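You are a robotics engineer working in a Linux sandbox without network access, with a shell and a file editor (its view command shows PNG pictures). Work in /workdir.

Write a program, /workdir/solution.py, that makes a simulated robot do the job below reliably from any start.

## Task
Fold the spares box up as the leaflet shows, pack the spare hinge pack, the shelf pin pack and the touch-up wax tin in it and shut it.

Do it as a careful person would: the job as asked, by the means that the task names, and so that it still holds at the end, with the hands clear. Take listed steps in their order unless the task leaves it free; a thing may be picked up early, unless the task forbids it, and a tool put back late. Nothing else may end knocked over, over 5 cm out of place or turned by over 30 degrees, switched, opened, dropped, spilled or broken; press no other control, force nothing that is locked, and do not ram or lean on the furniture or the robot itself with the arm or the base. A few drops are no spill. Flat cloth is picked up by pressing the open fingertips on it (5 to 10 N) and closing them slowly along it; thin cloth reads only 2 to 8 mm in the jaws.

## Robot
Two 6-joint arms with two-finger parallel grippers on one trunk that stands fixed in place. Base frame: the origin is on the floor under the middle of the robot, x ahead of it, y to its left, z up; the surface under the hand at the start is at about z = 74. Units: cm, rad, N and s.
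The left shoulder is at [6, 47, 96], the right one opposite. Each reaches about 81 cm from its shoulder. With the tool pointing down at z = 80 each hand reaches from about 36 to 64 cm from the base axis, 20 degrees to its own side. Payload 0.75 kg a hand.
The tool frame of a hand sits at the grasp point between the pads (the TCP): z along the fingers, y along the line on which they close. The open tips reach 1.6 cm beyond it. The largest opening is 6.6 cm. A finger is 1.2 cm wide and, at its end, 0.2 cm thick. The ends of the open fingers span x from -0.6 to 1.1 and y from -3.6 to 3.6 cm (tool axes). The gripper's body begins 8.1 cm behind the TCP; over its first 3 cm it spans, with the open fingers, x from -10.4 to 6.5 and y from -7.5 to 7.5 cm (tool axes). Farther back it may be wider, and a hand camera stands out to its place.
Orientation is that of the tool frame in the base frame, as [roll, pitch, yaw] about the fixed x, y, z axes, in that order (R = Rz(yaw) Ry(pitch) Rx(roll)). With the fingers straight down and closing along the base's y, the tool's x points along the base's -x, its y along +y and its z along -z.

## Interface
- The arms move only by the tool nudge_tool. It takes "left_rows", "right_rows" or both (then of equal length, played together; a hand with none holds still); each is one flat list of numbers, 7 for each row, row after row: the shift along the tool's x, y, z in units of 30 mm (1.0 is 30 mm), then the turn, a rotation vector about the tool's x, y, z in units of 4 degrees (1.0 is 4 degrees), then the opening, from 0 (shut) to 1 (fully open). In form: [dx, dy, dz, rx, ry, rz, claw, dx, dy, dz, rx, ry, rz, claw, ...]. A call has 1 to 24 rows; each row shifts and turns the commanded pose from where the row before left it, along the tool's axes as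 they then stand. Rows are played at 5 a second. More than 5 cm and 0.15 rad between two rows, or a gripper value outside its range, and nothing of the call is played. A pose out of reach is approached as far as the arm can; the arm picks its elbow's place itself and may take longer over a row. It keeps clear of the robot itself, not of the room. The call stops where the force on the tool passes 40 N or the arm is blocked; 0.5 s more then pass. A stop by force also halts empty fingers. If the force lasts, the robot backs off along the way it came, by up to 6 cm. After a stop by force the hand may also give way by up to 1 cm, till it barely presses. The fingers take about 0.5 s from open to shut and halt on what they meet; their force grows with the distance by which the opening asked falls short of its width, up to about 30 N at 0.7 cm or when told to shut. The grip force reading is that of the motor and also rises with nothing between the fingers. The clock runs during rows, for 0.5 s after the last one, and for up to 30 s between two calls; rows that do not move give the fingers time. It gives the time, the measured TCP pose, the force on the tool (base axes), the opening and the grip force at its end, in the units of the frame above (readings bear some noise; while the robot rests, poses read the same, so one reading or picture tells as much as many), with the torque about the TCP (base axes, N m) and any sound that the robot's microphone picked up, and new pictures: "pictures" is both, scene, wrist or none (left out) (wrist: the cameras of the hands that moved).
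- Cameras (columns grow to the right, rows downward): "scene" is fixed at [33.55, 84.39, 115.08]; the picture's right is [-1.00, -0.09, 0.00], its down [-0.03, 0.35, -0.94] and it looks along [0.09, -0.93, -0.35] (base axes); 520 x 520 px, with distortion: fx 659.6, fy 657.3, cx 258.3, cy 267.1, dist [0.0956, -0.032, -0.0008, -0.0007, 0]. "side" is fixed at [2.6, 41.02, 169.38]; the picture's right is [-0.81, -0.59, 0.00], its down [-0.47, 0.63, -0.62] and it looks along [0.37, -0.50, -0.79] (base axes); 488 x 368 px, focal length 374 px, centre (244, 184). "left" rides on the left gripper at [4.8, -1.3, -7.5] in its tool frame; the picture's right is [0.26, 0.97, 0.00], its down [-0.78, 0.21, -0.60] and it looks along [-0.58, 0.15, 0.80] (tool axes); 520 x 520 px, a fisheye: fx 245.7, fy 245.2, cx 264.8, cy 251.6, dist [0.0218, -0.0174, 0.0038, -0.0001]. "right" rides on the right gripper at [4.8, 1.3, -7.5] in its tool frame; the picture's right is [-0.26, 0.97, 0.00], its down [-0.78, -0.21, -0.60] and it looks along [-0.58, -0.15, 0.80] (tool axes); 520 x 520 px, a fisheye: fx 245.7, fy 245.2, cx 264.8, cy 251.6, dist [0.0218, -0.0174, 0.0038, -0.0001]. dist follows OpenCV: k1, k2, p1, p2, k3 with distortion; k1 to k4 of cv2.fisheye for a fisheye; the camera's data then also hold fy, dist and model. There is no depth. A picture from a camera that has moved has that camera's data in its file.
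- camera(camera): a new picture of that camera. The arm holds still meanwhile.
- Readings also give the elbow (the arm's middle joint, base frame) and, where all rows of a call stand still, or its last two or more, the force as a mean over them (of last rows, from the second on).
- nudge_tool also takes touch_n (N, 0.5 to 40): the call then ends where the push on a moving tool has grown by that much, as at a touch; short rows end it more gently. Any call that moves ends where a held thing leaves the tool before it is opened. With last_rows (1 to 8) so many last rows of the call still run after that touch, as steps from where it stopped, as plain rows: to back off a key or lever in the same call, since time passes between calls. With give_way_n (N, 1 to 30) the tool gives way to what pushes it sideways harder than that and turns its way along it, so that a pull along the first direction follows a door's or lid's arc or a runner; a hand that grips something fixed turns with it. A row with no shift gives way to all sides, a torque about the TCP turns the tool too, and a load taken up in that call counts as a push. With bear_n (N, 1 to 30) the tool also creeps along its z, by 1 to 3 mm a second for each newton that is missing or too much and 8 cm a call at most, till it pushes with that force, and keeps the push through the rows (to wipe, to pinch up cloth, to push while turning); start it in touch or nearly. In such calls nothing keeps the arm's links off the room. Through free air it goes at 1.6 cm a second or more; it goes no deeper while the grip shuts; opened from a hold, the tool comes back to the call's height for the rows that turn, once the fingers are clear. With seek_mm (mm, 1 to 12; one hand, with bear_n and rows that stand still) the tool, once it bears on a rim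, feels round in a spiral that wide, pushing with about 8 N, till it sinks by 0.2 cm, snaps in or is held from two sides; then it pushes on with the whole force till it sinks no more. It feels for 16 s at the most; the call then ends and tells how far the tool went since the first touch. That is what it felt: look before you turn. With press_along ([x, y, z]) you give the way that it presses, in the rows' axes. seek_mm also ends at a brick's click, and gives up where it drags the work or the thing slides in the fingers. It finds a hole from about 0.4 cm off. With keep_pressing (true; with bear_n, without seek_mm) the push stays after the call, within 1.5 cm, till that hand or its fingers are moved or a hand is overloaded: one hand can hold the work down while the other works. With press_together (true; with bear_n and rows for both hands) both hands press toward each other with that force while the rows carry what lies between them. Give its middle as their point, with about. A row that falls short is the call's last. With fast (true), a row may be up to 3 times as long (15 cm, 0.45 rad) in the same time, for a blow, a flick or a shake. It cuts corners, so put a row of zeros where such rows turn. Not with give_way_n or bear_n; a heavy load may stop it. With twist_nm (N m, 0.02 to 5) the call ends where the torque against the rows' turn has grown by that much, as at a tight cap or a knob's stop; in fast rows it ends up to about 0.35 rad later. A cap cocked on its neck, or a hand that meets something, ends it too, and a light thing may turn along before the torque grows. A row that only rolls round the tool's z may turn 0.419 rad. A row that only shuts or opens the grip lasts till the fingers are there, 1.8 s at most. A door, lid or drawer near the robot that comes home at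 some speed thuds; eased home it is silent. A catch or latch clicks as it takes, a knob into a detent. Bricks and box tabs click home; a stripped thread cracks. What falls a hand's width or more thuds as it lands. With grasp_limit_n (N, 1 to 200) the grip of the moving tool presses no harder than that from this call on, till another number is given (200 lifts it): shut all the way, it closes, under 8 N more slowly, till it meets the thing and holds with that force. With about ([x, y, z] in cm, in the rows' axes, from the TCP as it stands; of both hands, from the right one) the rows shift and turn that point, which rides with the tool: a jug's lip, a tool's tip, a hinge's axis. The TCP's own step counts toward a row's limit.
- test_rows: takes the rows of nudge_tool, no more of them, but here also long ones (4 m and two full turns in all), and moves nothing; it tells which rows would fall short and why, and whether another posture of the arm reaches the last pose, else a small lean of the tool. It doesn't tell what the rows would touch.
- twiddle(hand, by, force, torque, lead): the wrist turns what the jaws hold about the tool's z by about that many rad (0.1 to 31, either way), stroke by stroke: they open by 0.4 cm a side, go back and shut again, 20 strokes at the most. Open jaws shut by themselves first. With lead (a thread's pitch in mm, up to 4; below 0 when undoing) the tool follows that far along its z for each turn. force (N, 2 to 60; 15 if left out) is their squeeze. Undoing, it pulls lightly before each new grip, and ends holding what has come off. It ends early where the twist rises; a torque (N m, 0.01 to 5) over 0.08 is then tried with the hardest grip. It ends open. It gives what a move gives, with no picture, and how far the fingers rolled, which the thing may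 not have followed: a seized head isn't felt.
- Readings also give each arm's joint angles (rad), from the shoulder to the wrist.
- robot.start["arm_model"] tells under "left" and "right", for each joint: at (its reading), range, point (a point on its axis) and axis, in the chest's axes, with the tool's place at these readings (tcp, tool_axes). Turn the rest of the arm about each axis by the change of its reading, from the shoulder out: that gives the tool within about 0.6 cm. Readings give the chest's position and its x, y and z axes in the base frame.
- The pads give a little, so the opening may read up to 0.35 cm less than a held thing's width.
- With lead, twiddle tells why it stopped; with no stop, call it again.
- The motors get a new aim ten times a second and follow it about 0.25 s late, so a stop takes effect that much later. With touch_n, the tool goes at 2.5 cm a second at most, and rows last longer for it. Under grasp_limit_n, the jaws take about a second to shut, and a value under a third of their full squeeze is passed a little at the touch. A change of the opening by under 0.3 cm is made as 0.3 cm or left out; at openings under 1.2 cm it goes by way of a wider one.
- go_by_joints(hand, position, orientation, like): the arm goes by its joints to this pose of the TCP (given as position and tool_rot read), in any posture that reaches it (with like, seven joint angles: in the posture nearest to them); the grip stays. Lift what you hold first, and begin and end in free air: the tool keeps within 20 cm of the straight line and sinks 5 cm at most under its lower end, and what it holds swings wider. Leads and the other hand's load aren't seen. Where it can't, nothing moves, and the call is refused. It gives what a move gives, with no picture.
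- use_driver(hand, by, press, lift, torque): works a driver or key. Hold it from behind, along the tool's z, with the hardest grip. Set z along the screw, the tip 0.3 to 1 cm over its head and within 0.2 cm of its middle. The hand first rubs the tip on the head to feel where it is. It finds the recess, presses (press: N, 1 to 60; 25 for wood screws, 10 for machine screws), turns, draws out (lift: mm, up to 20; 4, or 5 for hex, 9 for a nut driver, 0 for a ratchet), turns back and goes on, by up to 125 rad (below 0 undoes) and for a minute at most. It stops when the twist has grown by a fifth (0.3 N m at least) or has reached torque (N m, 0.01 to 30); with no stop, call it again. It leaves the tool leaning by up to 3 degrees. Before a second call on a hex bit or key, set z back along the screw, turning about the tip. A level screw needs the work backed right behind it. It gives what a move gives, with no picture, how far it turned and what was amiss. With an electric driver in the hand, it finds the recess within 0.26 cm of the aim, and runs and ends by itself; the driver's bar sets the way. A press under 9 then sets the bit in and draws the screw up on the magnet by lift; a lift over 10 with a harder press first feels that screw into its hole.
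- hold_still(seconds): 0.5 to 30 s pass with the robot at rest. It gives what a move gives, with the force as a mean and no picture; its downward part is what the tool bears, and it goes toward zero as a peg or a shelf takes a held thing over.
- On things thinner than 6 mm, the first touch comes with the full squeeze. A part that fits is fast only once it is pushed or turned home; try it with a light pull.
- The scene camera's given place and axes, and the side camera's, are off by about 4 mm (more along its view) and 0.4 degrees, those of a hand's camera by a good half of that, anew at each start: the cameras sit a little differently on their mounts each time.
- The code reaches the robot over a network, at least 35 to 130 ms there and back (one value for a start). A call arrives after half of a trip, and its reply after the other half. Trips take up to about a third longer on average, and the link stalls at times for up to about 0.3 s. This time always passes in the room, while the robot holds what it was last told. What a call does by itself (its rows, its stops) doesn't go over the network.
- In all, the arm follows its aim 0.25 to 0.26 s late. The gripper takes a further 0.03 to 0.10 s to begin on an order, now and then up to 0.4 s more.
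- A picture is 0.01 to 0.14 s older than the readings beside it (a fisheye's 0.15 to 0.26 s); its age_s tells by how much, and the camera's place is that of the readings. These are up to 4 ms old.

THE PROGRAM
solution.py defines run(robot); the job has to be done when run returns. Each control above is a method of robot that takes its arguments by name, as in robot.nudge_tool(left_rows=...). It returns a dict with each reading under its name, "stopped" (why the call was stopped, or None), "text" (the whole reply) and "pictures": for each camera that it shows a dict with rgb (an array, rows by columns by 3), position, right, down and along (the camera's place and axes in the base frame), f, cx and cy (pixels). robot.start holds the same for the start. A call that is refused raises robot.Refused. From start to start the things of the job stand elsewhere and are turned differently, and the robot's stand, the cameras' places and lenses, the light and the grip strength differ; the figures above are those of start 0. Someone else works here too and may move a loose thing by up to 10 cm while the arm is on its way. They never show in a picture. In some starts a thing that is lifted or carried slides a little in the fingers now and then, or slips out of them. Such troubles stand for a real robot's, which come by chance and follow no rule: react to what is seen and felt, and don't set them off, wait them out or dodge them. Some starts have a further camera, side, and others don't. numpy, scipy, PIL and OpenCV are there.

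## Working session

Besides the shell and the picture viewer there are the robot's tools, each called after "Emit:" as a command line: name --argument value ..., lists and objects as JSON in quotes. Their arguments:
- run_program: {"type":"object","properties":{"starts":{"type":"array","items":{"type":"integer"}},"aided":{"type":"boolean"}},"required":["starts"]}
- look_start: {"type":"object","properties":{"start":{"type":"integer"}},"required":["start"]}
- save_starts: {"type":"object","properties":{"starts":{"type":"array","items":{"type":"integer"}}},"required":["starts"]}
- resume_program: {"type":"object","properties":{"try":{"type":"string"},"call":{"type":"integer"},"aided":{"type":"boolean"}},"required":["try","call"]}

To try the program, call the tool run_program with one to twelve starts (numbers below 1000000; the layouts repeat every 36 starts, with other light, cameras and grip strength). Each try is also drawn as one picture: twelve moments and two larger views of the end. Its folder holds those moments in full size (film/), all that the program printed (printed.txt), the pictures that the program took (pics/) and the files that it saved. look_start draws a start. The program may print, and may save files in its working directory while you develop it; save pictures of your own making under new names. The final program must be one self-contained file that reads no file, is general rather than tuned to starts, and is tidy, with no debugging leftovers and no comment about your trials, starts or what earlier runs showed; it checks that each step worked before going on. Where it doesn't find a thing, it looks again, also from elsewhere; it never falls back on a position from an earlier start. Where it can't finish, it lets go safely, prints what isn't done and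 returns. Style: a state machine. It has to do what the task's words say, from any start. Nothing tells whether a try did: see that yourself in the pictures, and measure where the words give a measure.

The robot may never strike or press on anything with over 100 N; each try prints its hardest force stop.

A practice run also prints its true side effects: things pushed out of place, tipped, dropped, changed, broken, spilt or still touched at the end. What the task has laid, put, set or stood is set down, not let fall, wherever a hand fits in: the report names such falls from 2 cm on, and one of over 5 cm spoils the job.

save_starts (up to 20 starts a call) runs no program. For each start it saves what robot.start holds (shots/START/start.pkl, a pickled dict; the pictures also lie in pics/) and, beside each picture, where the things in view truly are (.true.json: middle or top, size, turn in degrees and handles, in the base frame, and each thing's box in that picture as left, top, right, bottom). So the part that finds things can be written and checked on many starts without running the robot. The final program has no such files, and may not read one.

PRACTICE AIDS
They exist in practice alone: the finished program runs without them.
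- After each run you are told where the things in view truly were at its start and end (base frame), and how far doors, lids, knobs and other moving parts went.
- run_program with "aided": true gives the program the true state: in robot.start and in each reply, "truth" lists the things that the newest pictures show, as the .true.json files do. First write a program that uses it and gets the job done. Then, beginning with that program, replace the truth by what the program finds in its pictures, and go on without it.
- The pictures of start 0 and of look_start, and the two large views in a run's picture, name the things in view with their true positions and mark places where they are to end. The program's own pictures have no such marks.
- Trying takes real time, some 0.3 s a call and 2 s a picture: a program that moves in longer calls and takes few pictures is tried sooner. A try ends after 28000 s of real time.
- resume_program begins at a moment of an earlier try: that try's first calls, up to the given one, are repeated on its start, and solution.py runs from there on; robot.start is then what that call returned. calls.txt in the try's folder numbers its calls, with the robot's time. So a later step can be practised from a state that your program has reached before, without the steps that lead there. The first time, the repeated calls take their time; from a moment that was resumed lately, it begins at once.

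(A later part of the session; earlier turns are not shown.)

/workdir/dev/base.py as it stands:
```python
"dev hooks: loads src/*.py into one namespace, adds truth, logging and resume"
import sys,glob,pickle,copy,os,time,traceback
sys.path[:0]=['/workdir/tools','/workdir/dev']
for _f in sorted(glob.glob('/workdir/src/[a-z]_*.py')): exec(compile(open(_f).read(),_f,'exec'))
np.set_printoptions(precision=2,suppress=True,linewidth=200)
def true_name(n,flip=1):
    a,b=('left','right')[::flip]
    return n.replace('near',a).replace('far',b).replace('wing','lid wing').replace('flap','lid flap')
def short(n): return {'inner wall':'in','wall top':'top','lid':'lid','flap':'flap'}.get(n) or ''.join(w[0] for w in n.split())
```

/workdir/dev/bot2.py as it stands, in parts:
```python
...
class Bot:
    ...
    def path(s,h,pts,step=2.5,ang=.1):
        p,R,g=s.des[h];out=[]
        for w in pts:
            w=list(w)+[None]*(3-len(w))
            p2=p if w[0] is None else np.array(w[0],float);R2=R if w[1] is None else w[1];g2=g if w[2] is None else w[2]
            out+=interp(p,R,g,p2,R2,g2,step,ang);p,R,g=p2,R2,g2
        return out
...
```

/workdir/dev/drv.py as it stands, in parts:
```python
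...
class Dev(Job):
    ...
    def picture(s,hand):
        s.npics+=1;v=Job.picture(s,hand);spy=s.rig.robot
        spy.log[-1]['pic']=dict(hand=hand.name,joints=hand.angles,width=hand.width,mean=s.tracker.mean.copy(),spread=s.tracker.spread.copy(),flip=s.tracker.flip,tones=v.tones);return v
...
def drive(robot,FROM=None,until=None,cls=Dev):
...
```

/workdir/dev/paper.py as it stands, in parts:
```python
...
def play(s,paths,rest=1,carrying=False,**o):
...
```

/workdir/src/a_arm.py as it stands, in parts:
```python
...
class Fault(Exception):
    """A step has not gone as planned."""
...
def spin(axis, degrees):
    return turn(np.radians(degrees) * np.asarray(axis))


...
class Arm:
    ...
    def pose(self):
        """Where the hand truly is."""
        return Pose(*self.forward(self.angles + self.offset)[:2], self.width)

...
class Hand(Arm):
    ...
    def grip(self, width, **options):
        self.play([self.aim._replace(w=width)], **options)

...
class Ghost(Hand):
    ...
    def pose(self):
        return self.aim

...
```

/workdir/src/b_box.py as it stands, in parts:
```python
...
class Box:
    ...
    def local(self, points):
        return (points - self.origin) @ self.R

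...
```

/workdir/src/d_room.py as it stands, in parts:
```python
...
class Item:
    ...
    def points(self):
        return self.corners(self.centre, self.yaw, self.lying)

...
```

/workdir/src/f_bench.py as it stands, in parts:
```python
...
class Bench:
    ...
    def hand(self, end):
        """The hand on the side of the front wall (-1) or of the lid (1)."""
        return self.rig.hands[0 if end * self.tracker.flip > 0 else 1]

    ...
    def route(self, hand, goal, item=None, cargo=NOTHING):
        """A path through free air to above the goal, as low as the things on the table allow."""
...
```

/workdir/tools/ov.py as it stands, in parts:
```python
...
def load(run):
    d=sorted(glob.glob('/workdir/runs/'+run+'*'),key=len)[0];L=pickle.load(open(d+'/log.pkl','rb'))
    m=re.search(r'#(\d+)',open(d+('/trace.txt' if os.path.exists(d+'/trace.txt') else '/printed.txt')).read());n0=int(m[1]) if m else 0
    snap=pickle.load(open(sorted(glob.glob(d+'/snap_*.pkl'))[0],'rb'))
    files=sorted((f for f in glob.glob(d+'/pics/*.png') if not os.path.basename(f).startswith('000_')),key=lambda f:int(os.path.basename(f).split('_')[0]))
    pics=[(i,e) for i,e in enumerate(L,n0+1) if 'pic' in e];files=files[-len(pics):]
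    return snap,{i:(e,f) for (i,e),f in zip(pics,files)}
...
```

Emit:
resume_program --try "092_start49" --call 716 --aided true

```text
start 49: the program ran to its end; ended at 1733 s after 119 calls; force stops 0; side effects: none; picture: runs/093_start49/film.png
truly, at the start (base frame, cm): spares box middle [43.3, -8.9, 74.1], turned 15.0 degrees; spare hinge pack middle [54.2, -34.3, 75.2], turned 38.0 degrees; spares box inside top [43.2, -8.7, 74.3], turned 15.0 degrees; shelf pin pack middle [30.1, -32.2, 75.1], turned 115.0 degrees; touch-up wax tin middle [41.2, 35.4, 75.2], turned 143.0 degrees; spares box lid middle [37.5, 12.5, 74.1], turned to 0.0 degrees (shut 90.0, open 0.0); spares box left lid wing middle [26.6, 9.9, 74.1], turned to 0.0 degrees (shut 90.0, open 0.0); spares box back wall middle [40.3, 2.0, 74.1], turned to -0.0 degrees (shut 90.0, open 0.0); spares box left back ear middle [28.5, -1.2, 74.1], turned to 0.0 degrees (shut 90.0, open 0.0); spares box lid flap middle [34.8, 22.5, 74.1], turned to 0.0 degrees (shut 90.0, open 0.0); spares box right lid wing middle [48.3, 15.7, 74.1], turned to 0.0 degrees (shut 90.0, open 0.0); spares box left front ear middle [34.3, -23.0, 74.1], turned to -0.0 degrees (shut 90.0, open 0.0); spares box right back ear middle [52.2, 5.2, 74.1], turned to 0.0 degrees (shut 90.0, open 0.0); spares box front wall middle [46.2, -19.8, 74.1], turned to -0.0 degrees (shut 90.0, open 0.0); spares box left side middle [31.4, -12.1, 74.1], turned to 0.0 degrees (shut 90.0, open 0.0); spares box wall top middle [47.0, -22.7, 74.1], turned to -0.0 degrees (shut 90.0, open 0.0)
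truly, at the end (base frame, cm): spares box middle [38.6, -4.0, 74.1], turned 0.0 degrees; spare hinge pack middle [42.4, -4.1, 75.5], turned 90.0 degrees; spares box inside top [38.6, -3.8, 74.3], turned 0.0 degrees; shelf pin pack middle [34.8, -7.7, 75.4], turned 90.0 degrees; touch-up wax tin middle [34.8, -0.4, 75.5], turned 74.0 degrees; spares box wall top middle [38.6, -12.3, 79.5], turned to 82.6 degrees (shut 90.0, open 0.0); spares box inner wall middle [38.6, -11.9, 76.9], turned to 96.6 degrees (shut 90.0, open 0.0); spares box front wall middle [38.6, -12.6, 76.8], turned to 89.5 degrees (shut 90.0, open 0.0); spares box right front ear middle [45.3, -12.3, 76.8], turned to 89.6 degrees (shut 90.0, open 0.0); spares box right side middle [48.3, -4.0, 76.8], turned to 89.7 degrees (shut 90.0, open 0.0); spares box left front ear middle [31.9, -12.3, 76.8], turned to 89.6 degrees (shut 90.0, open 0.0); spares box left side middle [28.9, -3.9, 76.8], turned to 89.8 degrees (shut 90.0, open 0.0); spares box right back ear middle [45.4, 4.5, 76.8], turned to 86.6 degrees (shut 90.0, open 0.0); spares box left back ear middle [31.9, 4.6, 76.8], turned to 85.3 degrees (shut 90.0, open 0.0); spares box back wall middle [38.6, 7.3, 74.4], turned to 6.4 degrees (shut 90.0, open 0.0); spares box lid flap middle [38.7, 26.9, 78.4], turned to 66.2 degrees (shut 90.0, open 0.0)
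truly, parts that move: spares box lid turns from 90 (shut) to 0 (open) degrees: 0 at the start, -1.6 to 7.8 on the way, -1.1 at the end; spares box left lid wing turns from 90 (shut) to 0 (open) degrees: 0 at the start, 0 to 153.2 on the way, 91.5 at the end; spares box back wall turns from 90 (shut) to 0 (open) degrees: -0 at the start, -0.2 to 85.5 on the way, 6.4 at the end; spares box left back ear turns from 90 (shut) to 0 (open) degrees: 0 at the start, -45.8 to 144.4 on the way, 85.3 at the end; spares box lid flap turns from 90 (shut) to 0 (open) degrees: 0 at the start, -12.2 to 125.8 on the way, 66.2 at the end; spares box right lid wing turns from 90 (shut) to 0 (open) degrees: 0 at the start, 0 to 156.5 on the way, 93.4 at the end; spares box left front ear turns from 90 (shut) to 0 (open) degrees: -0 at the start, -45.9 to 146.2 on the way, 89.6 at the end; spares box right back ear turns from 90 (shut) to 0 (open) degrees: 0 at the start, -36.3 to 146.5 on the way, 86.6 at the end
== pack #716 t=1507 top=77/82 in=100/97 bw=-0/6 flap=67/66 ns=90/90 nW=91/92 nbe=86/85 fs=90/90 fW=93/93 fbe=87/87 @39.3,-7.2,-5 e-0.2,0.1,-0
#720   sight hinge 0.05 [-0.19 -0.07] -1 
#723   look r 1p q0.79  @39.4,-7.3,-5 e-0.1,0.0,-0
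#726   sight hinge 0.05 [-0.31 -0.06] 0 
#732 FAULT stopped in row 7 (right hand): the held thing left the tool; the commanded pose is now the measured one ['pack:309', 'stow:297', 'carry:467', 'play:257', 'play:372']
pack: stopped in row 7 (right hand): the held thing left the tool; the commanded pose is now the measured one
== recover #732 t=1537 fw=90/90 top=77/82 in=100/97 bw=2/6 flap=67/66 ns=90/90 nW=91/92 nfe=90/90 nbe=87/85? fs=90/90 fW=93/93? ffe=90/90 fbe=87/87 @39.4,-7.3,-5 e-0.1,0.0,-0
#738   look l 1p q0.82  @39.3,-7.4,-5 e-0.2,-0.1,0
== pack #738 t=1548 fw=90/90? top=76/82 in=100/97 bw=4/6 flap=67/66 ns=90/90 nW=91/92 nfe=90/90? nbe=85/85 fs=90/90 fW=93/93 ffe=90/90? fbe=87/87 @39.3,-7.4,-5 e-0.2,-0.1,0
#742   sight hinge 0.08 [-0.2  0. ] 1 
#745   look r 1p q0.81  @39.3,-7.4,-5 e-0.2,-0.1,0
#748   sight hinge 0.06 [-0.26 -0.03] 0 
#762   look r 1p q0.86  @39.3,-7.4,-5 e-0.2,-0.1,0
#762   sight hinge 0.04 [-0.14  0.02] 0 
#765   sight pin 0.05 [-0.24  0.05] 0 
#768   look r 1p q0.86  @39.3,-7.3,-5 e-0.2,-0.0,0
#771   sight pin 0.08 [-0.24 -0.01] 0 
  stays? no shelf pin pack
#777   sight pin 0.09 [-0.27  0.02] 0 
  stays? no shelf pin pack
#792   look r 1p q0.86  @39.3,-7.3,-5 e-0.2,-0.0,0
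#792   sight pin 0.10 [-0.15 -0.07] -3 
#792   sight hinge 0.06 [-0.15  0.06] 0 
#796   sight wax 0.02 [-0.27 -0.09] 49 
#796 slide r [38.2 -4.   0. ]
#808   look r 1p q0.70  @38.4,-4.1,-0 e-0.2,-0.1,-0
#812   look l 1p q0.84  @38.4,-4.1,-0 e-0.2,-0.1,-0
#815   sight wax 0.05 [-0.39 -0.07] 76 
#830   look l 1p q0.86  @38.4,-4.1,-0 e-0.2,-0.1,-0
#830   sight wax inf [-0.35  0.08] 76 
#835   sight wax 0.06 [-0.14 -0.07] -1 
#835   sight pin 0.09 [-0.31 -0.24] 0 
#835   sight hinge 0.04 [-0.16 -0.04] 1 
END fw=91/90 top=75/83 in=100/97 bw=6/6 flap=65/66 ns=90/90 nW=92/92? nfe=90/90 nbe=86/85 fs=90/90 fW=93/93? ffe=90/90 fbe=87/87 @38.4,-4.1,-0 e-0.2,-0.1,-0 835 127
END 835 127 gap 174
```

View /workdir/runs/093_start49/film.png

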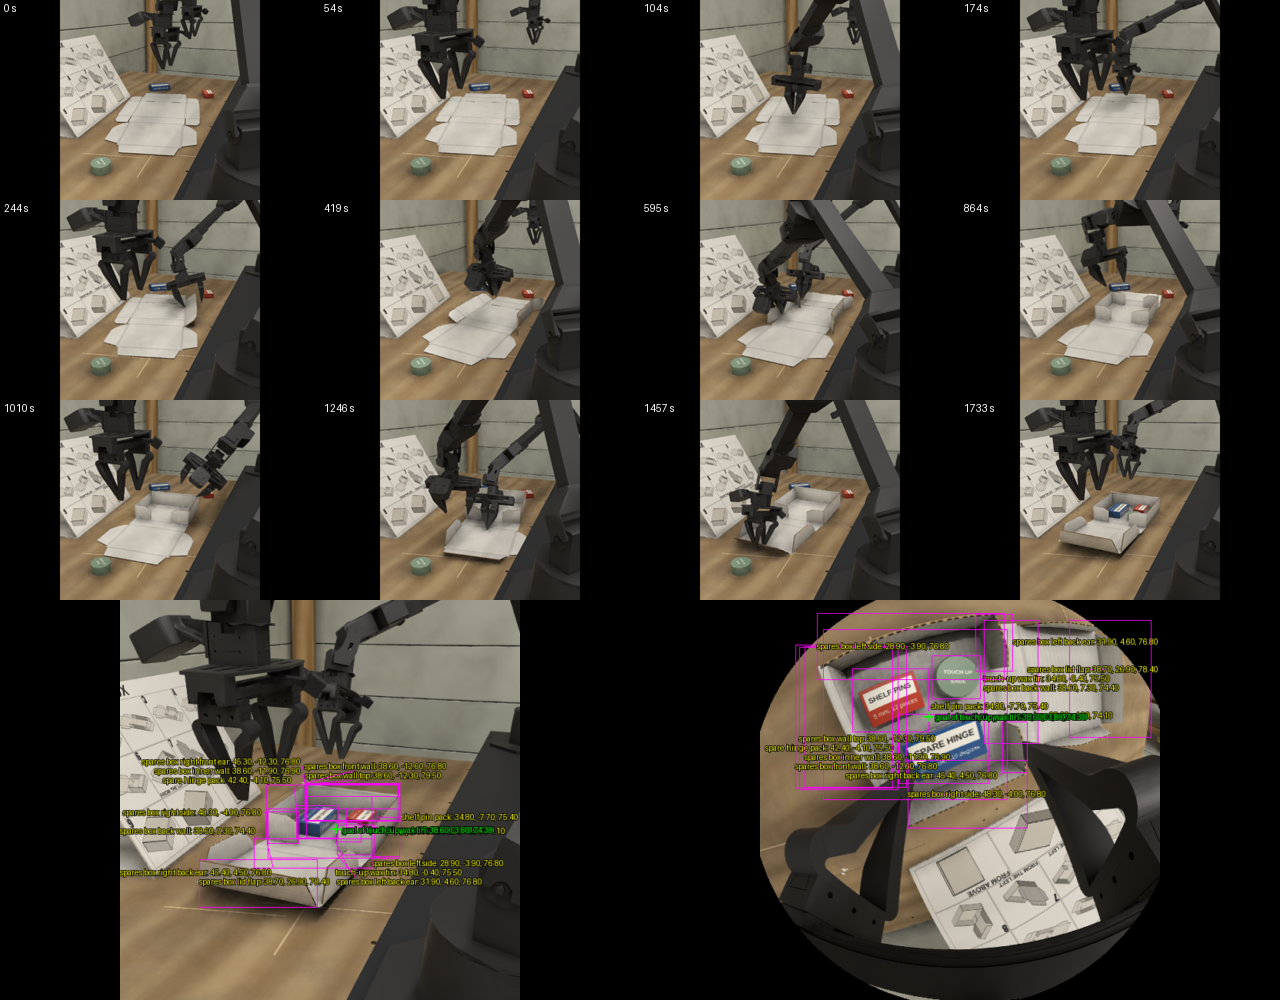

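```bash
cd /workdir && cat runs/093_start49/calls.txt | sed -n 10,20p | cut -c1-250; python3 - <<'E'
import sys;sys.path[:0]=['/workdir/dev']
from base import *
import __main__
log=pickle.load(open('runs/093_start49/log.pkl','rb'))
for k,e in enumerate(log[11:24],728):
    r=e['r'];t=e['T'].get('spare hinge pack')
    print(k,e['kind'],r.get('right_position'),r.get('right_grip_width'),r.get('right_grip_force'),t and t['centre'],(r.get('stopped') or '')[:60],[l for l in r['text'].split('\n') if 'heard' in l])
E
```

```text
10 15.1 s nudge_tool
11 16.3 s nudge_tool
12 16.4 s camera
13 19.8 s nudge_tool
14 21.0 s nudge_tool
15 21.1 s camera
16 23.4 s nudge_tool
17 24.6 s nudge_tool
18 24.8 s camera
19 27.7 s nudge_tool
20 31.9 s nudge_tool
728 nudge_tool [54.11, -34.49, 79.28] 6.6 0.0 [54.2, -34.3, 75.2]  []
729 camera None None None [54.2, -34.3, 75.2]  []
730 nudge_tool [54.11, -34.5, 76.08] 6.6 0.1 [54.2, -34.3, 75.2]  []
731 nudge_tool [54.05, -34.52, 75.99] 4.94 18.9 [54.2, -34.3, 75.2]  []
732 nudge_tool [50.87, -26.44, 82.55] 1.41 0.1 [52.4, -29.8, 75.2] stopped in row 7 (right hand): the held thing left the tool; []
733 go_by_joints [50.85, -26.45, 82.55] 0.03 0.0 [52.4, -29.8, 75.2]  []
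734 go_by_joints [50.8, -26.46, 82.27] 0.03 0.0 [52.4, -29.8, 75.2]  []
735 nudge_tool [29.91, -39.54, 97.78] 6.6 0.0 [52.4, -29.8, 75.2]  []
736 nudge_tool [29.83, -39.56, 97.74] 6.6 0.1 [52.4, -29.8, 75.2]  []
737 nudge_tool [29.82, -39.56, 97.74] 6.6 0.0 [52.4, -29.8, 75.2]  []
738 camera None None None [52.4, -29.8, 75.2]  []
739 nudge_tool [29.76, -39.58, 97.72] 6.6 0.2 [52.4, -29.8, 75.2]  []
740 nudge_tool [50.47, -29.72, 90.82] 6.6 0.1 [52.4, -29.8, 75.2]  []
```

```bash
cd /workdir && cat > dev/droptest.py <<'E'
from drv import *
def dropper(drops):
    class T(Dev):
        def carry(s,item,hand,goal):
            d=drops.get(item.name.split()[-2]) and drops[item.name.split()[-2]].pop(0)
            if not d: return Job.carry(s,item,hand,goal)
            start=hand.aim;cargo=(item.points()-start.p)@start.R
            g=goal._replace(p=s.box.at(*d[:3]),R=spin(Z,d[3])@goal.R)
            hand.play(s.route(hand,g,item,cargo)+[g]);hand.grip(OPEN,rest=3);hand.grip(0,rest=3)
            item.centre=hand.pose.p*(1,1,0)+TABLE*Z
            s.picture(hand);t=s.rig.robot.T[item.name];print('DROPPED',item.name,np.round(s.box.local(np.array(t['centre'])),1),t['yaw'])
            raise Fault('dropped')
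    return T
E
cat > solution.py <<'E'
import sys;sys.path[:0]=['/workdir/dev']
from droptest import *
def run(robot):
    drive(robot,('092_start49',716,''),'lift_lid',dropper(dict(hinge=[(3.6,-7,9.5,15)],pin=[(-8.8,-3,9.5,20)],wax=[(-7,7.5,9.5,0)])))
E
```

```text
(no output)
```

Emit:
resume_program --try "092_start49" --call 716 --aided true

```text
start 49: the program ran to its end; ended at 2573 s after 609 calls; force stops 0; side effects: spare wax was dropped, not set down; touch-up wax tin was let fall 5 cm into its place; picture: runs/094_start49/film.png
truly, at the start (base frame, cm): spares box middle [43.3, -8.9, 74.1], turned 15.0 degrees; spare hinge pack middle [54.2, -34.3, 75.2], turned 38.0 degrees; spares box inside top [43.2, -8.7, 74.3], turned 15.0 degrees; shelf pin pack middle [30.1, -32.2, 75.1], turned 115.0 degrees; touch-up wax tin middle [41.2, 35.4, 75.2], turned 143.0 degrees; spares box lid middle [37.5, 12.5, 74.1], turned to 0.0 degrees (shut 90.0, open 0.0); spares box left lid wing middle [26.6, 9.9, 74.1], turned to 0.0 degrees (shut 90.0, open 0.0); spares box back wall middle [40.3, 2.0, 74.1], turned to -0.0 degrees (shut 90.0, open 0.0); spares box left back ear middle [28.5, -1.2, 74.1], turned to 0.0 degrees (shut 90.0, open 0.0); spares box lid flap middle [34.8, 22.5, 74.1], turned to 0.0 degrees (shut 90.0, open 0.0); spares box right lid wing middle [48.3, 15.7, 74.1], turned to 0.0 degrees (shut 90.0, open 0.0); spares box left front ear middle [34.3, -23.0, 74.1], turned to -0.0 degrees (shut 90.0, open 0.0); spares box right back ear middle [52.2, 5.2, 74.1], turned to 0.0 degrees (shut 90.0, open 0.0); spares box front wall middle [46.2, -19.8, 74.1], turned to -0.0 degrees (shut 90.0, open 0.0); spares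 box left side middle [31.4, -12.1, 74.1], turned to 0.0 degrees (shut 90.0, open 0.0); spares box wall top middle [47.0, -22.7, 74.1], turned to -0.0 degrees (shut 90.0, open 0.0)
truly, at the end (base frame, cm): spares box middle [38.8, -4.3, 74.1], turned 0.0 degrees; spare hinge pack middle [42.5, -4.2, 75.5], turned -89.0 degrees; spares box inside top [38.8, -4.1, 74.3], turned 0.0 degrees; shelf pin pack middle [34.8, -8.1, 75.4], turned -90.0 degrees; touch-up wax tin middle [34.9, -0.4, 75.5], turned 78.0 degrees; spares box right back ear middle [45.6, 4.2, 76.8], turned to 86.6 degrees (shut 90.0, open 0.0); spares box left back ear middle [32.1, 4.5, 76.8], turned to 81.7 degrees (shut 90.0, open 0.0); spares box wall top middle [38.8, -12.6, 79.5], turned to 82.7 degrees (shut 90.0, open 0.0); spares box right side middle [48.5, -4.3, 76.8], turned to 89.6 degrees (shut 90.0, open 0.0); spares box left side middle [29.2, -4.3, 76.8], turned to 89.9 degrees (shut 90.0, open 0.0); spares box back wall middle [38.8, 7.0, 74.5], turned to 7.1 degrees (shut 90.0, open 0.0); spares box inner wall middle [38.8, -12.3, 76.9], turned to 96.5 degrees (shut 90.0, open 0.0); spares box front wall middle [38.8, -13.0, 76.8], turned to 89.5 degrees (shut 90.0, open 0.0); spares box right front ear middle [45.6, -12.6, 76.8], turned to 89.6 degrees (shut 90.0, open 0.0); spares box left front ear middle [32.1, -12.6, 76.8], turned to 89.6 degrees (shut 90.0, open 0.0); spares box lid middle [38.8, 17.8, 75.6], turned to -1.9 degrees (shut 90.0, open 0.0)
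truly, parts that move: spares box lid turns from 90 (shut) to 0 (open) degrees: 0 at the start, -1.9 to 0 on the way, -1.9 at the end; spares box left lid wing turns from 90 (shut) to 0 (open) degrees: 0 at the start, 0 to 91.5 on the way, 91.5 at the end; spares box back wall turns from 90 (shut) to 0 (open) degrees: -0 at the start, -0 to 7.1 on the way, 7.1 at the end; spares box left back ear turns from 90 (shut) to 0 (open) degrees: 0 at the start, 0 to 85.3 on the way, 81.7 at the end; spares box lid flap turns from 90 (shut) to 0 (open) degrees: 0 at the start, 0 to 66.2 on the way, 66.1 at the end; spares box right lid wing turns from 90 (shut) to 0 (open) degrees: 0 at the start, 0 to 93.4 on the way, 93.4 at the end; spares box left front ear turns from 90 (shut) to 0 (open) degrees: -0 at the start, -0 to 89.6 on the way, 89.6 at the end; spares box right back ear turns from 90 (shut) to 0 (open) degrees: 0 at the start, 0 to 86.7 on the way, 86.6 at the end
 
#1168   sight pin 0.04 [-0.25 -0.01] 1 
#1171   look r 1p q0.86  @39.3,-7.6,-5 e-0.2,-0.1,0
#1174   sight pin 0.10 [-0.27 -0.02] 0 
  stays? no shelf pin pack
#1182   sight pin 0.10 [-0.24  0.02] -1 
  stays? no shelf pin pack
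DROPPED shelf pin pack [-2.8 -1.1  1.4] 86.0
#1193 FAULT dropped ['pack:309', 'stow:297', 'carry:12']
pack: dropped
== recover #1193 t=2307 fw=91/90 top=75/82 in=100/97 bw=6/7 flap=65/66? ns=90/90 nW=91/92 nfe=90/90 nbe=86/85 fs=90/90 fW=93/93? ffe=90/90 fbe=87/87 @39.3,-7.6,-5 e-0.2,-0.1,0
#1200   look l 1p q0.84  @39.3,-7.6,-5 e-0.2,-0.1,0
== pack #1200 t=2322 fw=91/90? top=75/82 in=100/97 bw=6/7 lid=0/-2 flap=65/66 ns=90/90 nW=91/92 nfe=90/90? nbe=85/85 fs=90/90 fW=93/93 ffe=90/90? fbe=87/87 @39.3,-7.6,-5 e-0.2,-0.1,0
#1204   sight pin 0.05 [-0.04  0.18] 1 
#1204 aside shelf pin pack
#1207   sight pin 0.08 [-0.16  0.12] 0 
#1210   sight pin 0.04 [-0.17  0.06] -1 
#1225   look r 1p q0.75  @39.2,-7.6,-5 e-0.3,-0.1,0
#1229   sight pin 0.05 [-0.26  0.03] -1 
#1243   look r 1p q0.85  @39.3,-7.6,-5 e-0.2,-0.1,0
#1243   sight pin 0.06 [-0.2  -0.04] 0 
#1243   sight hinge 0.05 [-0.07 -0.02] 0 
#1247   sight wax 0.02 [-0.25 -0.09] -84 
#1247 slide r [38.2 -4.   0. ]
#1259   look r 1p q0.72  @38.6,-4.4,0 e-0.2,-0.1,0
#1263   look l 1p q0.84  @38.6,-4.4,0 e-0.2,-0.1,0
#1266   sight wax 0.04 [-0.24 -0.07] 61 
DROPPED touch-up wax tin [-4.7  3.   1.5] -25.0
#1276 FAULT dropped ['pack:309', 'stow:297', 'carry:12']
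pack: dropped
== recover #1276 t=2474 fw=91/90 top=74/83 in=100/96 bw=6/7 lid=-0/-2 flap=65/66? ns=90/90 nW=92/92 nfe=90/90? nbe=85/82 fs=90/90 fW=93/93 ffe=90/90? fbe=86/87 @38.6,-4.4,0 e-0.2,-0.1,0
#1283   look l 1p q0.77  @38.6,-4.4,0 e-0.2,-0.1,0
== pack #1283 t=2490 fw=91/90? top=73/83 in=100/96 bw=6/7 lid=-1/-2 flap=65/66 ns=91/90 nW=92/92 nfe=90/90? nbe=85/82 fs=90/90 fW=93/93 ffe=90/90? fbe=86/87 @38.6,-4.4,0 e-0.2,-0.1,0
#1286   sight wax 0.05 [-0.19 -0.38] -86 
#1286 aside touch-up wax tin
#1291   sight wax 0.08 [-0.09 -0.13] 34 
#1294   sight wax 0.02 [-0.17 -0.08] 61 
#1308   look r 1p q0.80  @38.6,-4.4,0 e-0.2,-0.1,0
#1311   sight wax 0.03 [-0.26  0.06] 75 
#1325   look r 1p q0.85  @38.6,-4.3,0 e-0.2,-0.0,0
#1325   sight wax 0.25 [ 0.01 -0.12] 1 
#1325   sight pin 0.09 [-0.15 -0.02] 1 
#1325   sight hinge 0.05 [-0.17 -0.04] 0 
END fw=91/90 top=73/83 in=100/96 bw=6/7 lid=-1/-2 flap=64/66? ns=90/90 nW=92/92? nfe=90/90 nbe=85/82 fs=90/90 fW=94/93 ffe=90/90? fbe=87/87 @38.6,-4.3,0 e-0.2,-0.0,0 1325 266
END 1325 266 gap 175
```

```bash
cd /workdir && head -90 runs/094_start49/trace.txt | cut -c1-130 | awk 'NR<=70'; head -5 runs/094_start49/printed.txt | cut -c1-100; grep DROPPED runs/094_start49/printed.txt
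```

```text
== pack #716 t=1507 top=77/82 in=100/97 bw=-0/6 flap=67/66 ns=90/90 nW=91/92 nbe=86/85 fs=90/90 fW=93/93 fbe=87/87 @39.3,-7.2,-5 e
#720   sight hinge 0.05 [-0.2  -0.08] -1 
#723   look r 1p q0.79  @39.4,-7.3,-5 e-0.1,0.0,-0
#726   sight hinge 0.06 [-0.28 -0.06] 0 
#736 FAULT dropped ['pack:309', 'stow:297', 'carry:12']
== recover #736 t=1545 fw=90/90 top=77/82 in=100/97 bw=2/6 flap=67/66 ns=90/90 nW=91/92? nfe=90/90? nbe=87/85 fs=90/90 fW=92/93 ff
#742   look l 1p q0.70  @39.3,-7.4,-5 e-0.2,-0.1,-0
== pack #742 t=1557 fw=90/90? top=76/82 in=100/97 bw=4/7 flap=66/66 ns=90/90 nW=91/92 nfe=90/90? nbe=85/85 fs=90/90 fW=93/93 ffe=9
#746   sight hinge 0.42 [-0.44 -2.13] -84 (5.0, 2.4, 9.5)
#749   sight hinge 0.35 [1.92 0.45] 20 
#752   sight hinge 0.33 [1.26 0.23] 9 
#755   sight hinge 0.42 [1.26 1.05] 5 
#791   sight hinge 0.45 [-0.57 -0.53] -6 
#794   sight hinge 0.49 [1.57 0.15] 9 
#797   sight hinge 0.36 [1.29 0.23] 10 
#800   sight hinge 0.32 [-0.47 -1.5 ] -86 (5.0, 2.4, 9.5)
#835   sight hinge 0.44 [-0.61 -0.52] -6 
#838   sight hinge 0.49 [1.57 0.17] 10 
#841   sight hinge 0.32 [1.5  0.91] 7 
#841 aside spare hinge pack
#844   sight hinge 0.51 [ 1.33 -0.12] 9 
#847   sight hinge 0.40 [ 1.02 -0.41] 7 
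#850   sight hinge 0.28 [1.13 0.23] 9 
#853   sight hinge 0.37 [-0.4  -1.45] -83 (5.0, 2.4, 9.5)
#888   sight hinge 0.45 [-0.59 -0.51] -6 
#891   sight hinge 0.51 [1.57 0.09] 10 
#894   sight hinge 0.28 [1.54 0.78] 8 
#897   sight hinge 0.24 [1.14 0.15] 9 
#901   sight hinge 0.53 [-0.83 -0.63] 0 
#904   sight hinge 0.28 [-0.08 -0.83] 4 
#907   sight hinge 0.29 [-0.27 -0.88] 5 
#910   sight hinge 0.27 [-0.09 -0.28] -6 
#913   sight hinge 0.37 [ 1.07 -0.81] 10 
#949   sight hinge 0.45 [-0.55 -0.5 ] -6 
#952   sight hinge 0.51 [1.59 0.15] 10 
#955   sight hinge 0.36 [1.35 0.26] 10 
#958   sight hinge 0.25 [1.04 0.09] 8 
#993   sight hinge 0.46 [-0.6 -0.5] -6 
#996   sight hinge 0.49 [1.54 0.14] 10 
#999   sight hinge 0.35 [1.26 0.24] 9 
#1002   sight hinge 0.33 [-0.55 -1.78] -75 (5.0, 2.4, 9.5)
#1005   sight hinge 0.27 [ 0.66 -0.44] 8 
#1008   sight hinge 0.33 [-0.5  -0.78] 2 
#1011   sight hinge 0.32 [-0.41 -0.73] 4 
#1014   sight hinge 0.30 [ 0.17 -0.22] -6 
#1017   sight hinge 0.40 [ 1.34 -0.9 ] 11 
#1052   sight hinge 0.43 [-0.48 -1.85] -83 (5.0, 2.4, 9.5)
#1055   sight hinge 0.37 [1.37 0.02] 19 
#1058   sight hinge 0.38 [1.38 0.27] 9 
#1061   sight hinge 0.33 [-0.47 -1.51] -86 (5.0, 2.4, 9.5)
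#1096   sight hinge 0.44 [-0.64 -0.46] -6 
#1099   sight hinge 0.49 [1.56 0.17] 10 
#1102   sight hinge 0.35 [1.29 0.25] 10 
#1105   sight hinge 0.32 [-0.49 -1.58] -83 (5.0, 2.4, 9.5)
#1112 FAULT missed the spare hinge pack ['pack:309', 'stow:293', 'arrange:350', 'put_aside:55', 'put_aside:497', '__enter__:141', 
== recover #1112 t=2161 fw=90/90 top=76/82 in=100/97 bw=4/7 flap=66/66 ns=90/90 nW=91/92? nfe=90/90? nbe=85/85 fs=90/90 fW=93/93 f
#1120   look l 1p q0.81  @39.3,-7.6,-5 e-0.2,-0.1,0
== pack #1120 t=2175 fw=90/90? top=75/82 in=100/97 bw=4/7 flap=66/66 ns=90/90 nW=91/92 nfe=90/90? nbe=85/85 fs=90/90 fW=93/93 ffe=
#1124   sight hinge 0.17 [-0.22  0.26] 0 
#1127   sight hinge 0.08 [-0.08  0.19] 0 
#1127 aside spare hinge pack
#1130   sight hinge 0.09 [-0.09  0.11] 0 
#1133   sight hinge 0.05 [-0.24  0.01] 0 
#1147   look r 1p q0.75  @39.2,-7.5,-5 e-0.3,-0.0,0
#1151   sight hinge 0.07 [-0.22  0.07] 0 
#1165   look r 1p q0.86  @39.3,-7.6,-5 e-0.2,-0.1,0
#1165   sight hinge 0.06 [-0.14 -0.06] 0 
#1168   sight pin 0.04 [-0.25 -0.01] 1 
#1171   look r 1p q0.86  @39.3,-7.6,-5 e-0.2,-0.1,0
#1174   sight pin 0.10 [-0.27 -0.02] 0 
== pack #716 t=1507 top=77/82 in=100/97 bw=-0/6 flap=67/66 ns=90/90 nW=91/92 nbe=86/85 fs=90/90 fW=9
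#720   sight hinge 0.05 [-0.2  -0.08] -1 
#723   look r 1p q0.79  @39.4,-7.3,-5 e-0.1,0.0,-0
#726   sight hinge 0.06 [-0.28 -0.06] 0 
DROPPED spare hinge pack [ 3.4 -5.   4.5] 88.0
DROPPED spare hinge pack [ 3.4 -5.   4.5] 88.0
DROPPED shelf pin pack [-2.8 -1.1  1.4] 86.0
DROPPED touch-up wax tin [-4.7  3.   1.5] -25.0
```

```bash
cd /workdir; cat src/a_arm.py
```

```text
import copy
import itertools
import re
from collections import Counter, namedtuple
from contextlib import contextmanager, suppress

import cv2
import numpy as np
from scipy.ndimage import map_coordinates, maximum_filter1d
from scipy.optimize import least_squares
from scipy.spatial import cKDTree
from scipy.spatial.transform import Rotation

X, Y, Z = np.eye(3)


class Fault(Exception):
    """A step has not gone as planned."""


def unit(v):
    return np.asarray(v, float) / np.linalg.norm(v)


def cos(degrees):
    return np.cos(np.radians(degrees))


def sin(degrees):
    return np.sin(np.radians(degrees))


def turn(vector):
    """The rotation matrix of a rotation vector (rad)."""
    return cv2.Rodrigues(np.asarray(vector, float))[0]


def spin(axis, degrees):
    return turn(np.radians(degrees) * np.asarray(axis))


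def turn_of(matrix):
    return Rotation.from_matrix(matrix).as_rotvec()


def span(first, last, step):
    """Even steps of at most `step` after `first`, up to and with `last`."""
    count = max(1, int(np.ceil(abs(last - first) / step)))
    return np.linspace(first, last, count + 1)[1:]


# ---------------------------------------------------------------------------------- arms

TIP = 1.6           # from the TCP to the fingertips
OPEN = 6.6          # widest opening
JOINTS = [0, 1, 3, 4, 5, 6]
SOFTNESS = np.array([.003, .002, .003, .008, .008, .01])    # rad per N m
STICTION = np.array([.002, .014, .008, .003, .003, .005])   # rad by which a joint trails

# p: the point between the fingertips, R: the tool's axes, w: the opening
Pose = namedtuple("Pose", "p R w")


def axes(fingers, camera):
    """Tool axes from the way the fingers point and the side that the camera is on."""
    z = unit(fingers)
    x = unit(camera - z * (z @ camera))
    return np.column_stack([x, np.cross(z, x), z])


def between(start, end, t):
    return Pose(start.p + t * (end.p - start.p), start.R @ turn(t * turn_of(start.R.T @ end.R)),
                start.w + t * (end.w - start.w))


def strides(start, end, step, angle):
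    """How many rows of at most `step` cm and `angle` degrees lie between two poses."""
    twist = np.degrees(np.linalg.norm(turn_of(start.R.T @ end.R)))
    return max(1, int(np.ceil(max(np.linalg.norm(end.p - start.p) / step, twist / angle) - 1e-6)))


def glide(start, poses, step=2.5, angle=6.):
    """Straight legs through the poses."""
    rows = []
    for end in poses:
        count = strides(start, end, step, angle)
        rows += [between(start, end, (k + 1) / count) for k in range(count)]
        start = end
    return rows


def subdivide(tracks, step, angle):
    """Tracks of poses that are played together, less their first pose, in rows no longer than this."""
    legs = list(zip(*(zip(track, track[1:]) for track in tracks)))
    counts = [max(strides(*leg, step, angle) for leg in together) for together in legs]
    return [[between(*together[k], (i + 1) / count) for together, count in zip(legs, counts)
             for i in range(count)] for k in range(len(tracks))]


class Arm:
    """Kinematics of one arm, and the commands that make up for its sag and friction."""

    def __init__(self, name, reading):
        model = reading["arm_model"][name]
        points = np.array(model["point"])[JOINTS] + reading["chest position"]
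        hinges = np.array(model["axis"])[JOINTS]
        up = np.sign(hinges[0, 2])
        self.name = name
        self.signs = np.array([up, 1, 1, up, 1, up])
        self.limits = np.array(model["range"])[JOINTS]
        self.shoulder = points[1]
        tcp = np.array(model["tcp"]) + reading["chest position"]
        self.upper = np.linalg.norm(points[2] - points[1])
        self.fore = np.linalg.norm(points[4] - points[2])
        self.hand = np.linalg.norm(tcp - points[4]) + TIP
        rise = points[2] - points[1]
        self.crank = np.arctan2(rise @ np.cross(hinges[1], Z), rise[2]) - model["at"][1]
        self.offset = np.zeros(6)       # true joint angles less those that are read
        self.stand = np.zeros(3)        # how far the arm truly stands from where it is said to
        self.heading = np.zeros(6)      # the way each joint last moved
        self.load = np.zeros(3)         # the force that the hand is to exert
        self.borne = np.zeros(3)        # the force that it has been exerting
        self.trim = np.zeros(3)         # added to the aim where the hand has been found to lag
        self.read(reading)
        self.command = self.reported
        self.aim = self.pose
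        self.meant = self.angles        # the joint angles last aimed at

    def read(self, reading):
        self.angles = np.array(reading[self.name + "_joint angles"])[JOINTS] * self.signs
        self.width = reading[self.name + "_grip_width"]
        self.squeeze = reading[self.name + "_grip_force"]
        R = Rotation.from_euler("xyz", reading[self.name + "_tool_rot"]).as_matrix()
        self.reported = Pose(reading[self.name + "_position"] + TIP * R[:, 2], R, self.width)

    @property
    def pose(self):
        """Where the hand truly is."""
        return Pose(*self.forward(self.angles + self.offset)[:2], self.width)

    def forward(self, q):
        """Fingertip point, tool axes, and a point and the axis of every joint."""
        frames = [np.eye(3)]
        for axis, angle in zip((Z, Y, Y, Z, Y, Z), q):
            frames.append(frames[-1] @ turn(axis * angle))
        shoulder = self.shoulder + self.stand
        elbow = shoulder + frames[2] @ turn(Y * self.crank)[:, 2] * self.upper
        wrist = elbow + frames[3][:, 2] * self.fore
        points = np.array([shoulder, shoulder, elbow, wrist, wrist, wrist])
        hinges = np.array([f[:, k] for f, k in zip(frames, (2, 1, 1, 2, 1, 2))])
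        return wrist + frames[6][:, 2] * self.hand, frames[6], points, hinges

    def inverse(self, pose, margin=.02):
        """Joint angles for a pose, elbow up, or None where it is out of reach."""
        x, y, z = pose.p - self.hand * pose.R[:, 2] - self.shoulder - self.stand
        reach = np.sqrt(x * x + y * y + z * z)
        if not 20 < reach < self.upper + self.fore - .3:
            return None
        slant = np.arctan2(np.hypot(x, y), z)
        excess = (self.upper ** 2 - self.fore ** 2) / reach
        upper = slant - np.arccos((reach + excess) / (2 * self.upper)) - self.crank
        fore = slant + np.arccos((reach - excess) / (2 * self.fore))
        waist = np.arctan2(y, x)
        R = (turn(Z * waist) @ turn(Y * fore)).T @ pose.R
        q = np.array([waist, upper, fore - upper, np.arctan2(R[1, 2], R[0, 2]),
                      np.arccos(np.clip(R[2, 2], -1, 1)), np.arctan2(R[2, 1], -R[2, 0])])
        read = (q - self.offset) * self.signs
        inside = (read > self.limits[:, 0] + margin) & (read < self.limits[:, 1] - margin)
        return q if inside.all() else None

    def solve(self, pose):
        q = self.inverse(pose)
        if q is None:
            raise Fault(f"the {self.name} hand can't reach {np.round(pose.p, 1)}")
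        return q

    def easing(self, pose):
        """The turn about the fingers that keeps the wrist's roll well off its stop at a pose."""
        q = self.inverse(pose, -.2)
        return np.eye(3) if q is None else turn((np.clip(q[5], -2.82, 2.82) - q[5]) * Z)

    def reckoned(self, pose):
        """Where the robot takes the hand to be at a pose; it always allows for open jaws."""
        q = self.inverse(pose)
        if q is None:
            return pose._replace(w=OPEN)
        tip, R = self.forward(q - self.offset)[:2]
        return Pose(tip - self.stand, R, OPEN)

    def sag(self, q, force):
        """How far the joints give under the arm's weight and a force that the hand exerts."""
        tip, R, points, hinges = self.forward(q)
        elbow, wrist = points[2], points[3]
        weights = ((1, .8, self.shoulder + .7 * (elbow - self.shoulder)),
                   (2, .32, elbow + (wrist - elbow) / 3),
                   (3, .41, wrist + (elbow - wrist) / 6),
                   (4, .12, wrist + 5 * R[:, 2]),
                   (5, .7, tip - 14.1 * R[:, 2] - R[:, 0]))
        moment = np.cross(tip - points, -force)
        for last, mass, centre in weights:
            moment[:last + 1] += np.cross(centre - points[:last + 1], -9.81 * mass * Z)
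        return SOFTNESS * (moment * hinges).sum(1) / 100

    def commands(self, path):
        """For each pose of the path, the command that brings the hand there."""
        angles = [self.solve(pose._replace(p=pose.p + self.trim)) for pose in path]
        result = []
        for k, (pose, q) in enumerate(zip(path, angles)):
            self.heading = np.clip(self.heading + (q - self.meant) / .002, -1, 1)
            self.meant = q
            force = self.borne + (self.load - self.borne) * min(1, (k + 1) / 3)
            asked = q - self.offset - self.sag(q, force) + STICTION * self.heading
            tip, R = self.forward(asked)[:2]
            result.append(Pose(tip - self.stand, R, pose.w))
        self.borne = self.load
        return result

    def rows(self, commands):
        """The commands as the flat list that nudge_tool takes."""
        numbers, last = [], self.command
        for pose in commands:
            shift = (pose.p - TIP * pose.R[:, 2]) - (last.p - TIP * last.R[:, 2])
            numbers += [*(last.R.T @ shift / 3), *(np.degrees(turn_of(last.R.T @ pose.R)) / 4),
                        np.clip(pose.w / OPEN, 0, 1)]
            last = pose
        return [float(n) for n in numbers]

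    def sweep(self, start, end):
        """A straight path on which the joints turn evenly."""
        first, last = self.inverse(start), self.solve(end)
        if first is None:
            first = self.angles + self.offset
        count = max(np.abs(last - first).max() / .08, np.linalg.norm(end.p - start.p) / 2.6, 1)
        path = []
        for t in span(0, 1, 1 / count):
            tip, R = self.forward(first + t * (last - first))[:2]
            pose = Pose(start.p + t * (end.p - start.p), R, start.w + t * (end.w - start.w))
            path.append(pose._replace(p=tip) if self.inverse(pose) is None else pose)
        return path


class Hand(Arm):
    """An arm on the rig, with the simple motions that the steps are made of."""

    def __init__(self, rig, name):
        super().__init__(name, rig.robot.start)
        self.rig = rig

    def anchor(self):
        """Sends the hand to where it is, after which its commanded pose is known exactly."""
        pose, reading = self.reported, self.rig.reading
        self.rig.call("go_by_joints", hand=self.name, position=reading[self.name + "_position"],
                      orientation=reading[self.name + "_tool_rot"], like=reading[self.name + "_joint angles"])
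        self.command, self.aim = pose, self.pose._replace(w=self.aim.w)

    def play(self, path, **options):
        self.rig.play({self: path}, **options)

    def go(self, *poses, step=2.5, angle=6., **options):
        self.play(glide(self.aim, poses, step, angle), **options)

    def shift(self, by, **options):
        self.go(self.aim._replace(p=self.aim.p + by), **options)

    def grip(self, width, **options):
        self.play([self.aim._replace(w=width)], **options)

    def bear(self, force):
        """Makes the hand exert this force where it is."""
        self.load = force
        self.play([self.aim] * 3, rest=0)

    def relax(self):
        self.load = self.trim = np.zeros(3)

    def settle(self, ways, within=.12, least=-.8):
        """Trims the aim till the hand is where it is meant to be, along the given ways."""
        ways = np.atleast_2d(ways)
        for _ in range(3):
            lag = np.clip(ways @ (self.aim.p - self.pose.p), least, .8)
            if np.linalg.norm(lag) < within:
                return
            self.trim = self.trim + lag @ ways
            self.play([self.aim])

    def wait(self, seconds):
        if seconds:
            self.rig.call("hold_still", seconds=seconds)


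class Ghost(Hand):
    """Stands in for a hand to find out through which poses a move would take it."""

    def __init__(self, hand):
        self.shoulder, self.easing = hand.shoulder, hand.easing
        self.poses, self.pushes = [], []    # the latter lie as far beyond as it takes to exert the load
        self.aim, self.load, self.width, self.squeeze = None, np.zeros(3), 5., 10.

    @property
    def pose(self):
        return self.aim

    def play(self, path, **options):
        self.poses += path
        self.pushes += [pose._replace(p=pose.p + self.load / 8) for pose in path]
        self.aim = path[-1]

    def go(self, *poses, **options):
        self.play(list(poses))

    def settle(self, ways, within=0, least=0):
        pass

    def wait(self, seconds):
        pass


class Rig:
    """Plays paths on the robot and keeps the arms' readings."""

    def __init__(self, robot):
        self.robot, self.reading = robot, robot.start
        self.hands = [Hand(self, name) for name in ("left", "right")]
        self.clicks = 0

    def call(self, control, **arguments):
        try:
            reply = getattr(self.robot, control)(**arguments)
        except self.robot.Refused as refusal:
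            raise Fault(str(refusal)) from refusal
        self.take(reply)
        return reply

    def take(self, reply):
        self.reading = reply
        for hand in self.hands:
            hand.read(reply)
        self.clicks += "".join(re.findall("heard:.*", reply["text"])).count("click")

    def play(self, paths, rest=1, carrying=False, **options):
        """Plays a path for each of one or both arms, then `rest` rows at their ends.

        Card that slides out of the jaws ends a call; unless `carrying`, the paths then go on.
        """
        arms, length = list(paths), max(map(len, paths.values())) + rest
        aims = subdivide([[arm.aim] + path + path[-1:] * (length - len(path))
                          for arm, path in paths.items()], 3, 6.7)
        for arm, path in zip(arms, aims):
            for pose in path:
                arm.solve(pose)
        tracks = subdivide([[arm.command] + arm.commands(path) for arm, path in zip(arms, aims)]
                           + [[arm.aim] + path for arm, path in zip(arms, aims)], 4.6, 8.3)
        commands, aims = dict(zip(arms, tracks)), dict(zip(arms, tracks[len(arms):]))
        first = 0
        while first < len(tracks[0]):
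            end = min(first + 24, len(tracks[0]))
            rows = {arm.name + "_rows": arm.rows(commands[arm][first:end]) for arm in arms}
            reply = self.call("nudge_tool", **rows, **options)
            for arm in arms:
                arm.command, arm.aim = commands[arm][end - 1], aims[arm][end - 1]
            trouble = reply["stopped"] or "out of reach" in reply["text"] and "a hand fell short"
            if trouble:
                slid = re.search(r"row (\d+).*left the tool", trouble)
                for arm in paths:
                    arm.command = arm.reported._replace(w=arm.aim.w)
                if slid and not carrying:
                    end = first + int(slid[1]) - 1
                else:
                    for arm in paths:
                        arm.aim = arm.pose._replace(w=arm.aim.w)
                        arm.load = arm.borne = arm.trim = np.zeros(3)
                    raise Fault(trouble)
            first = end
```

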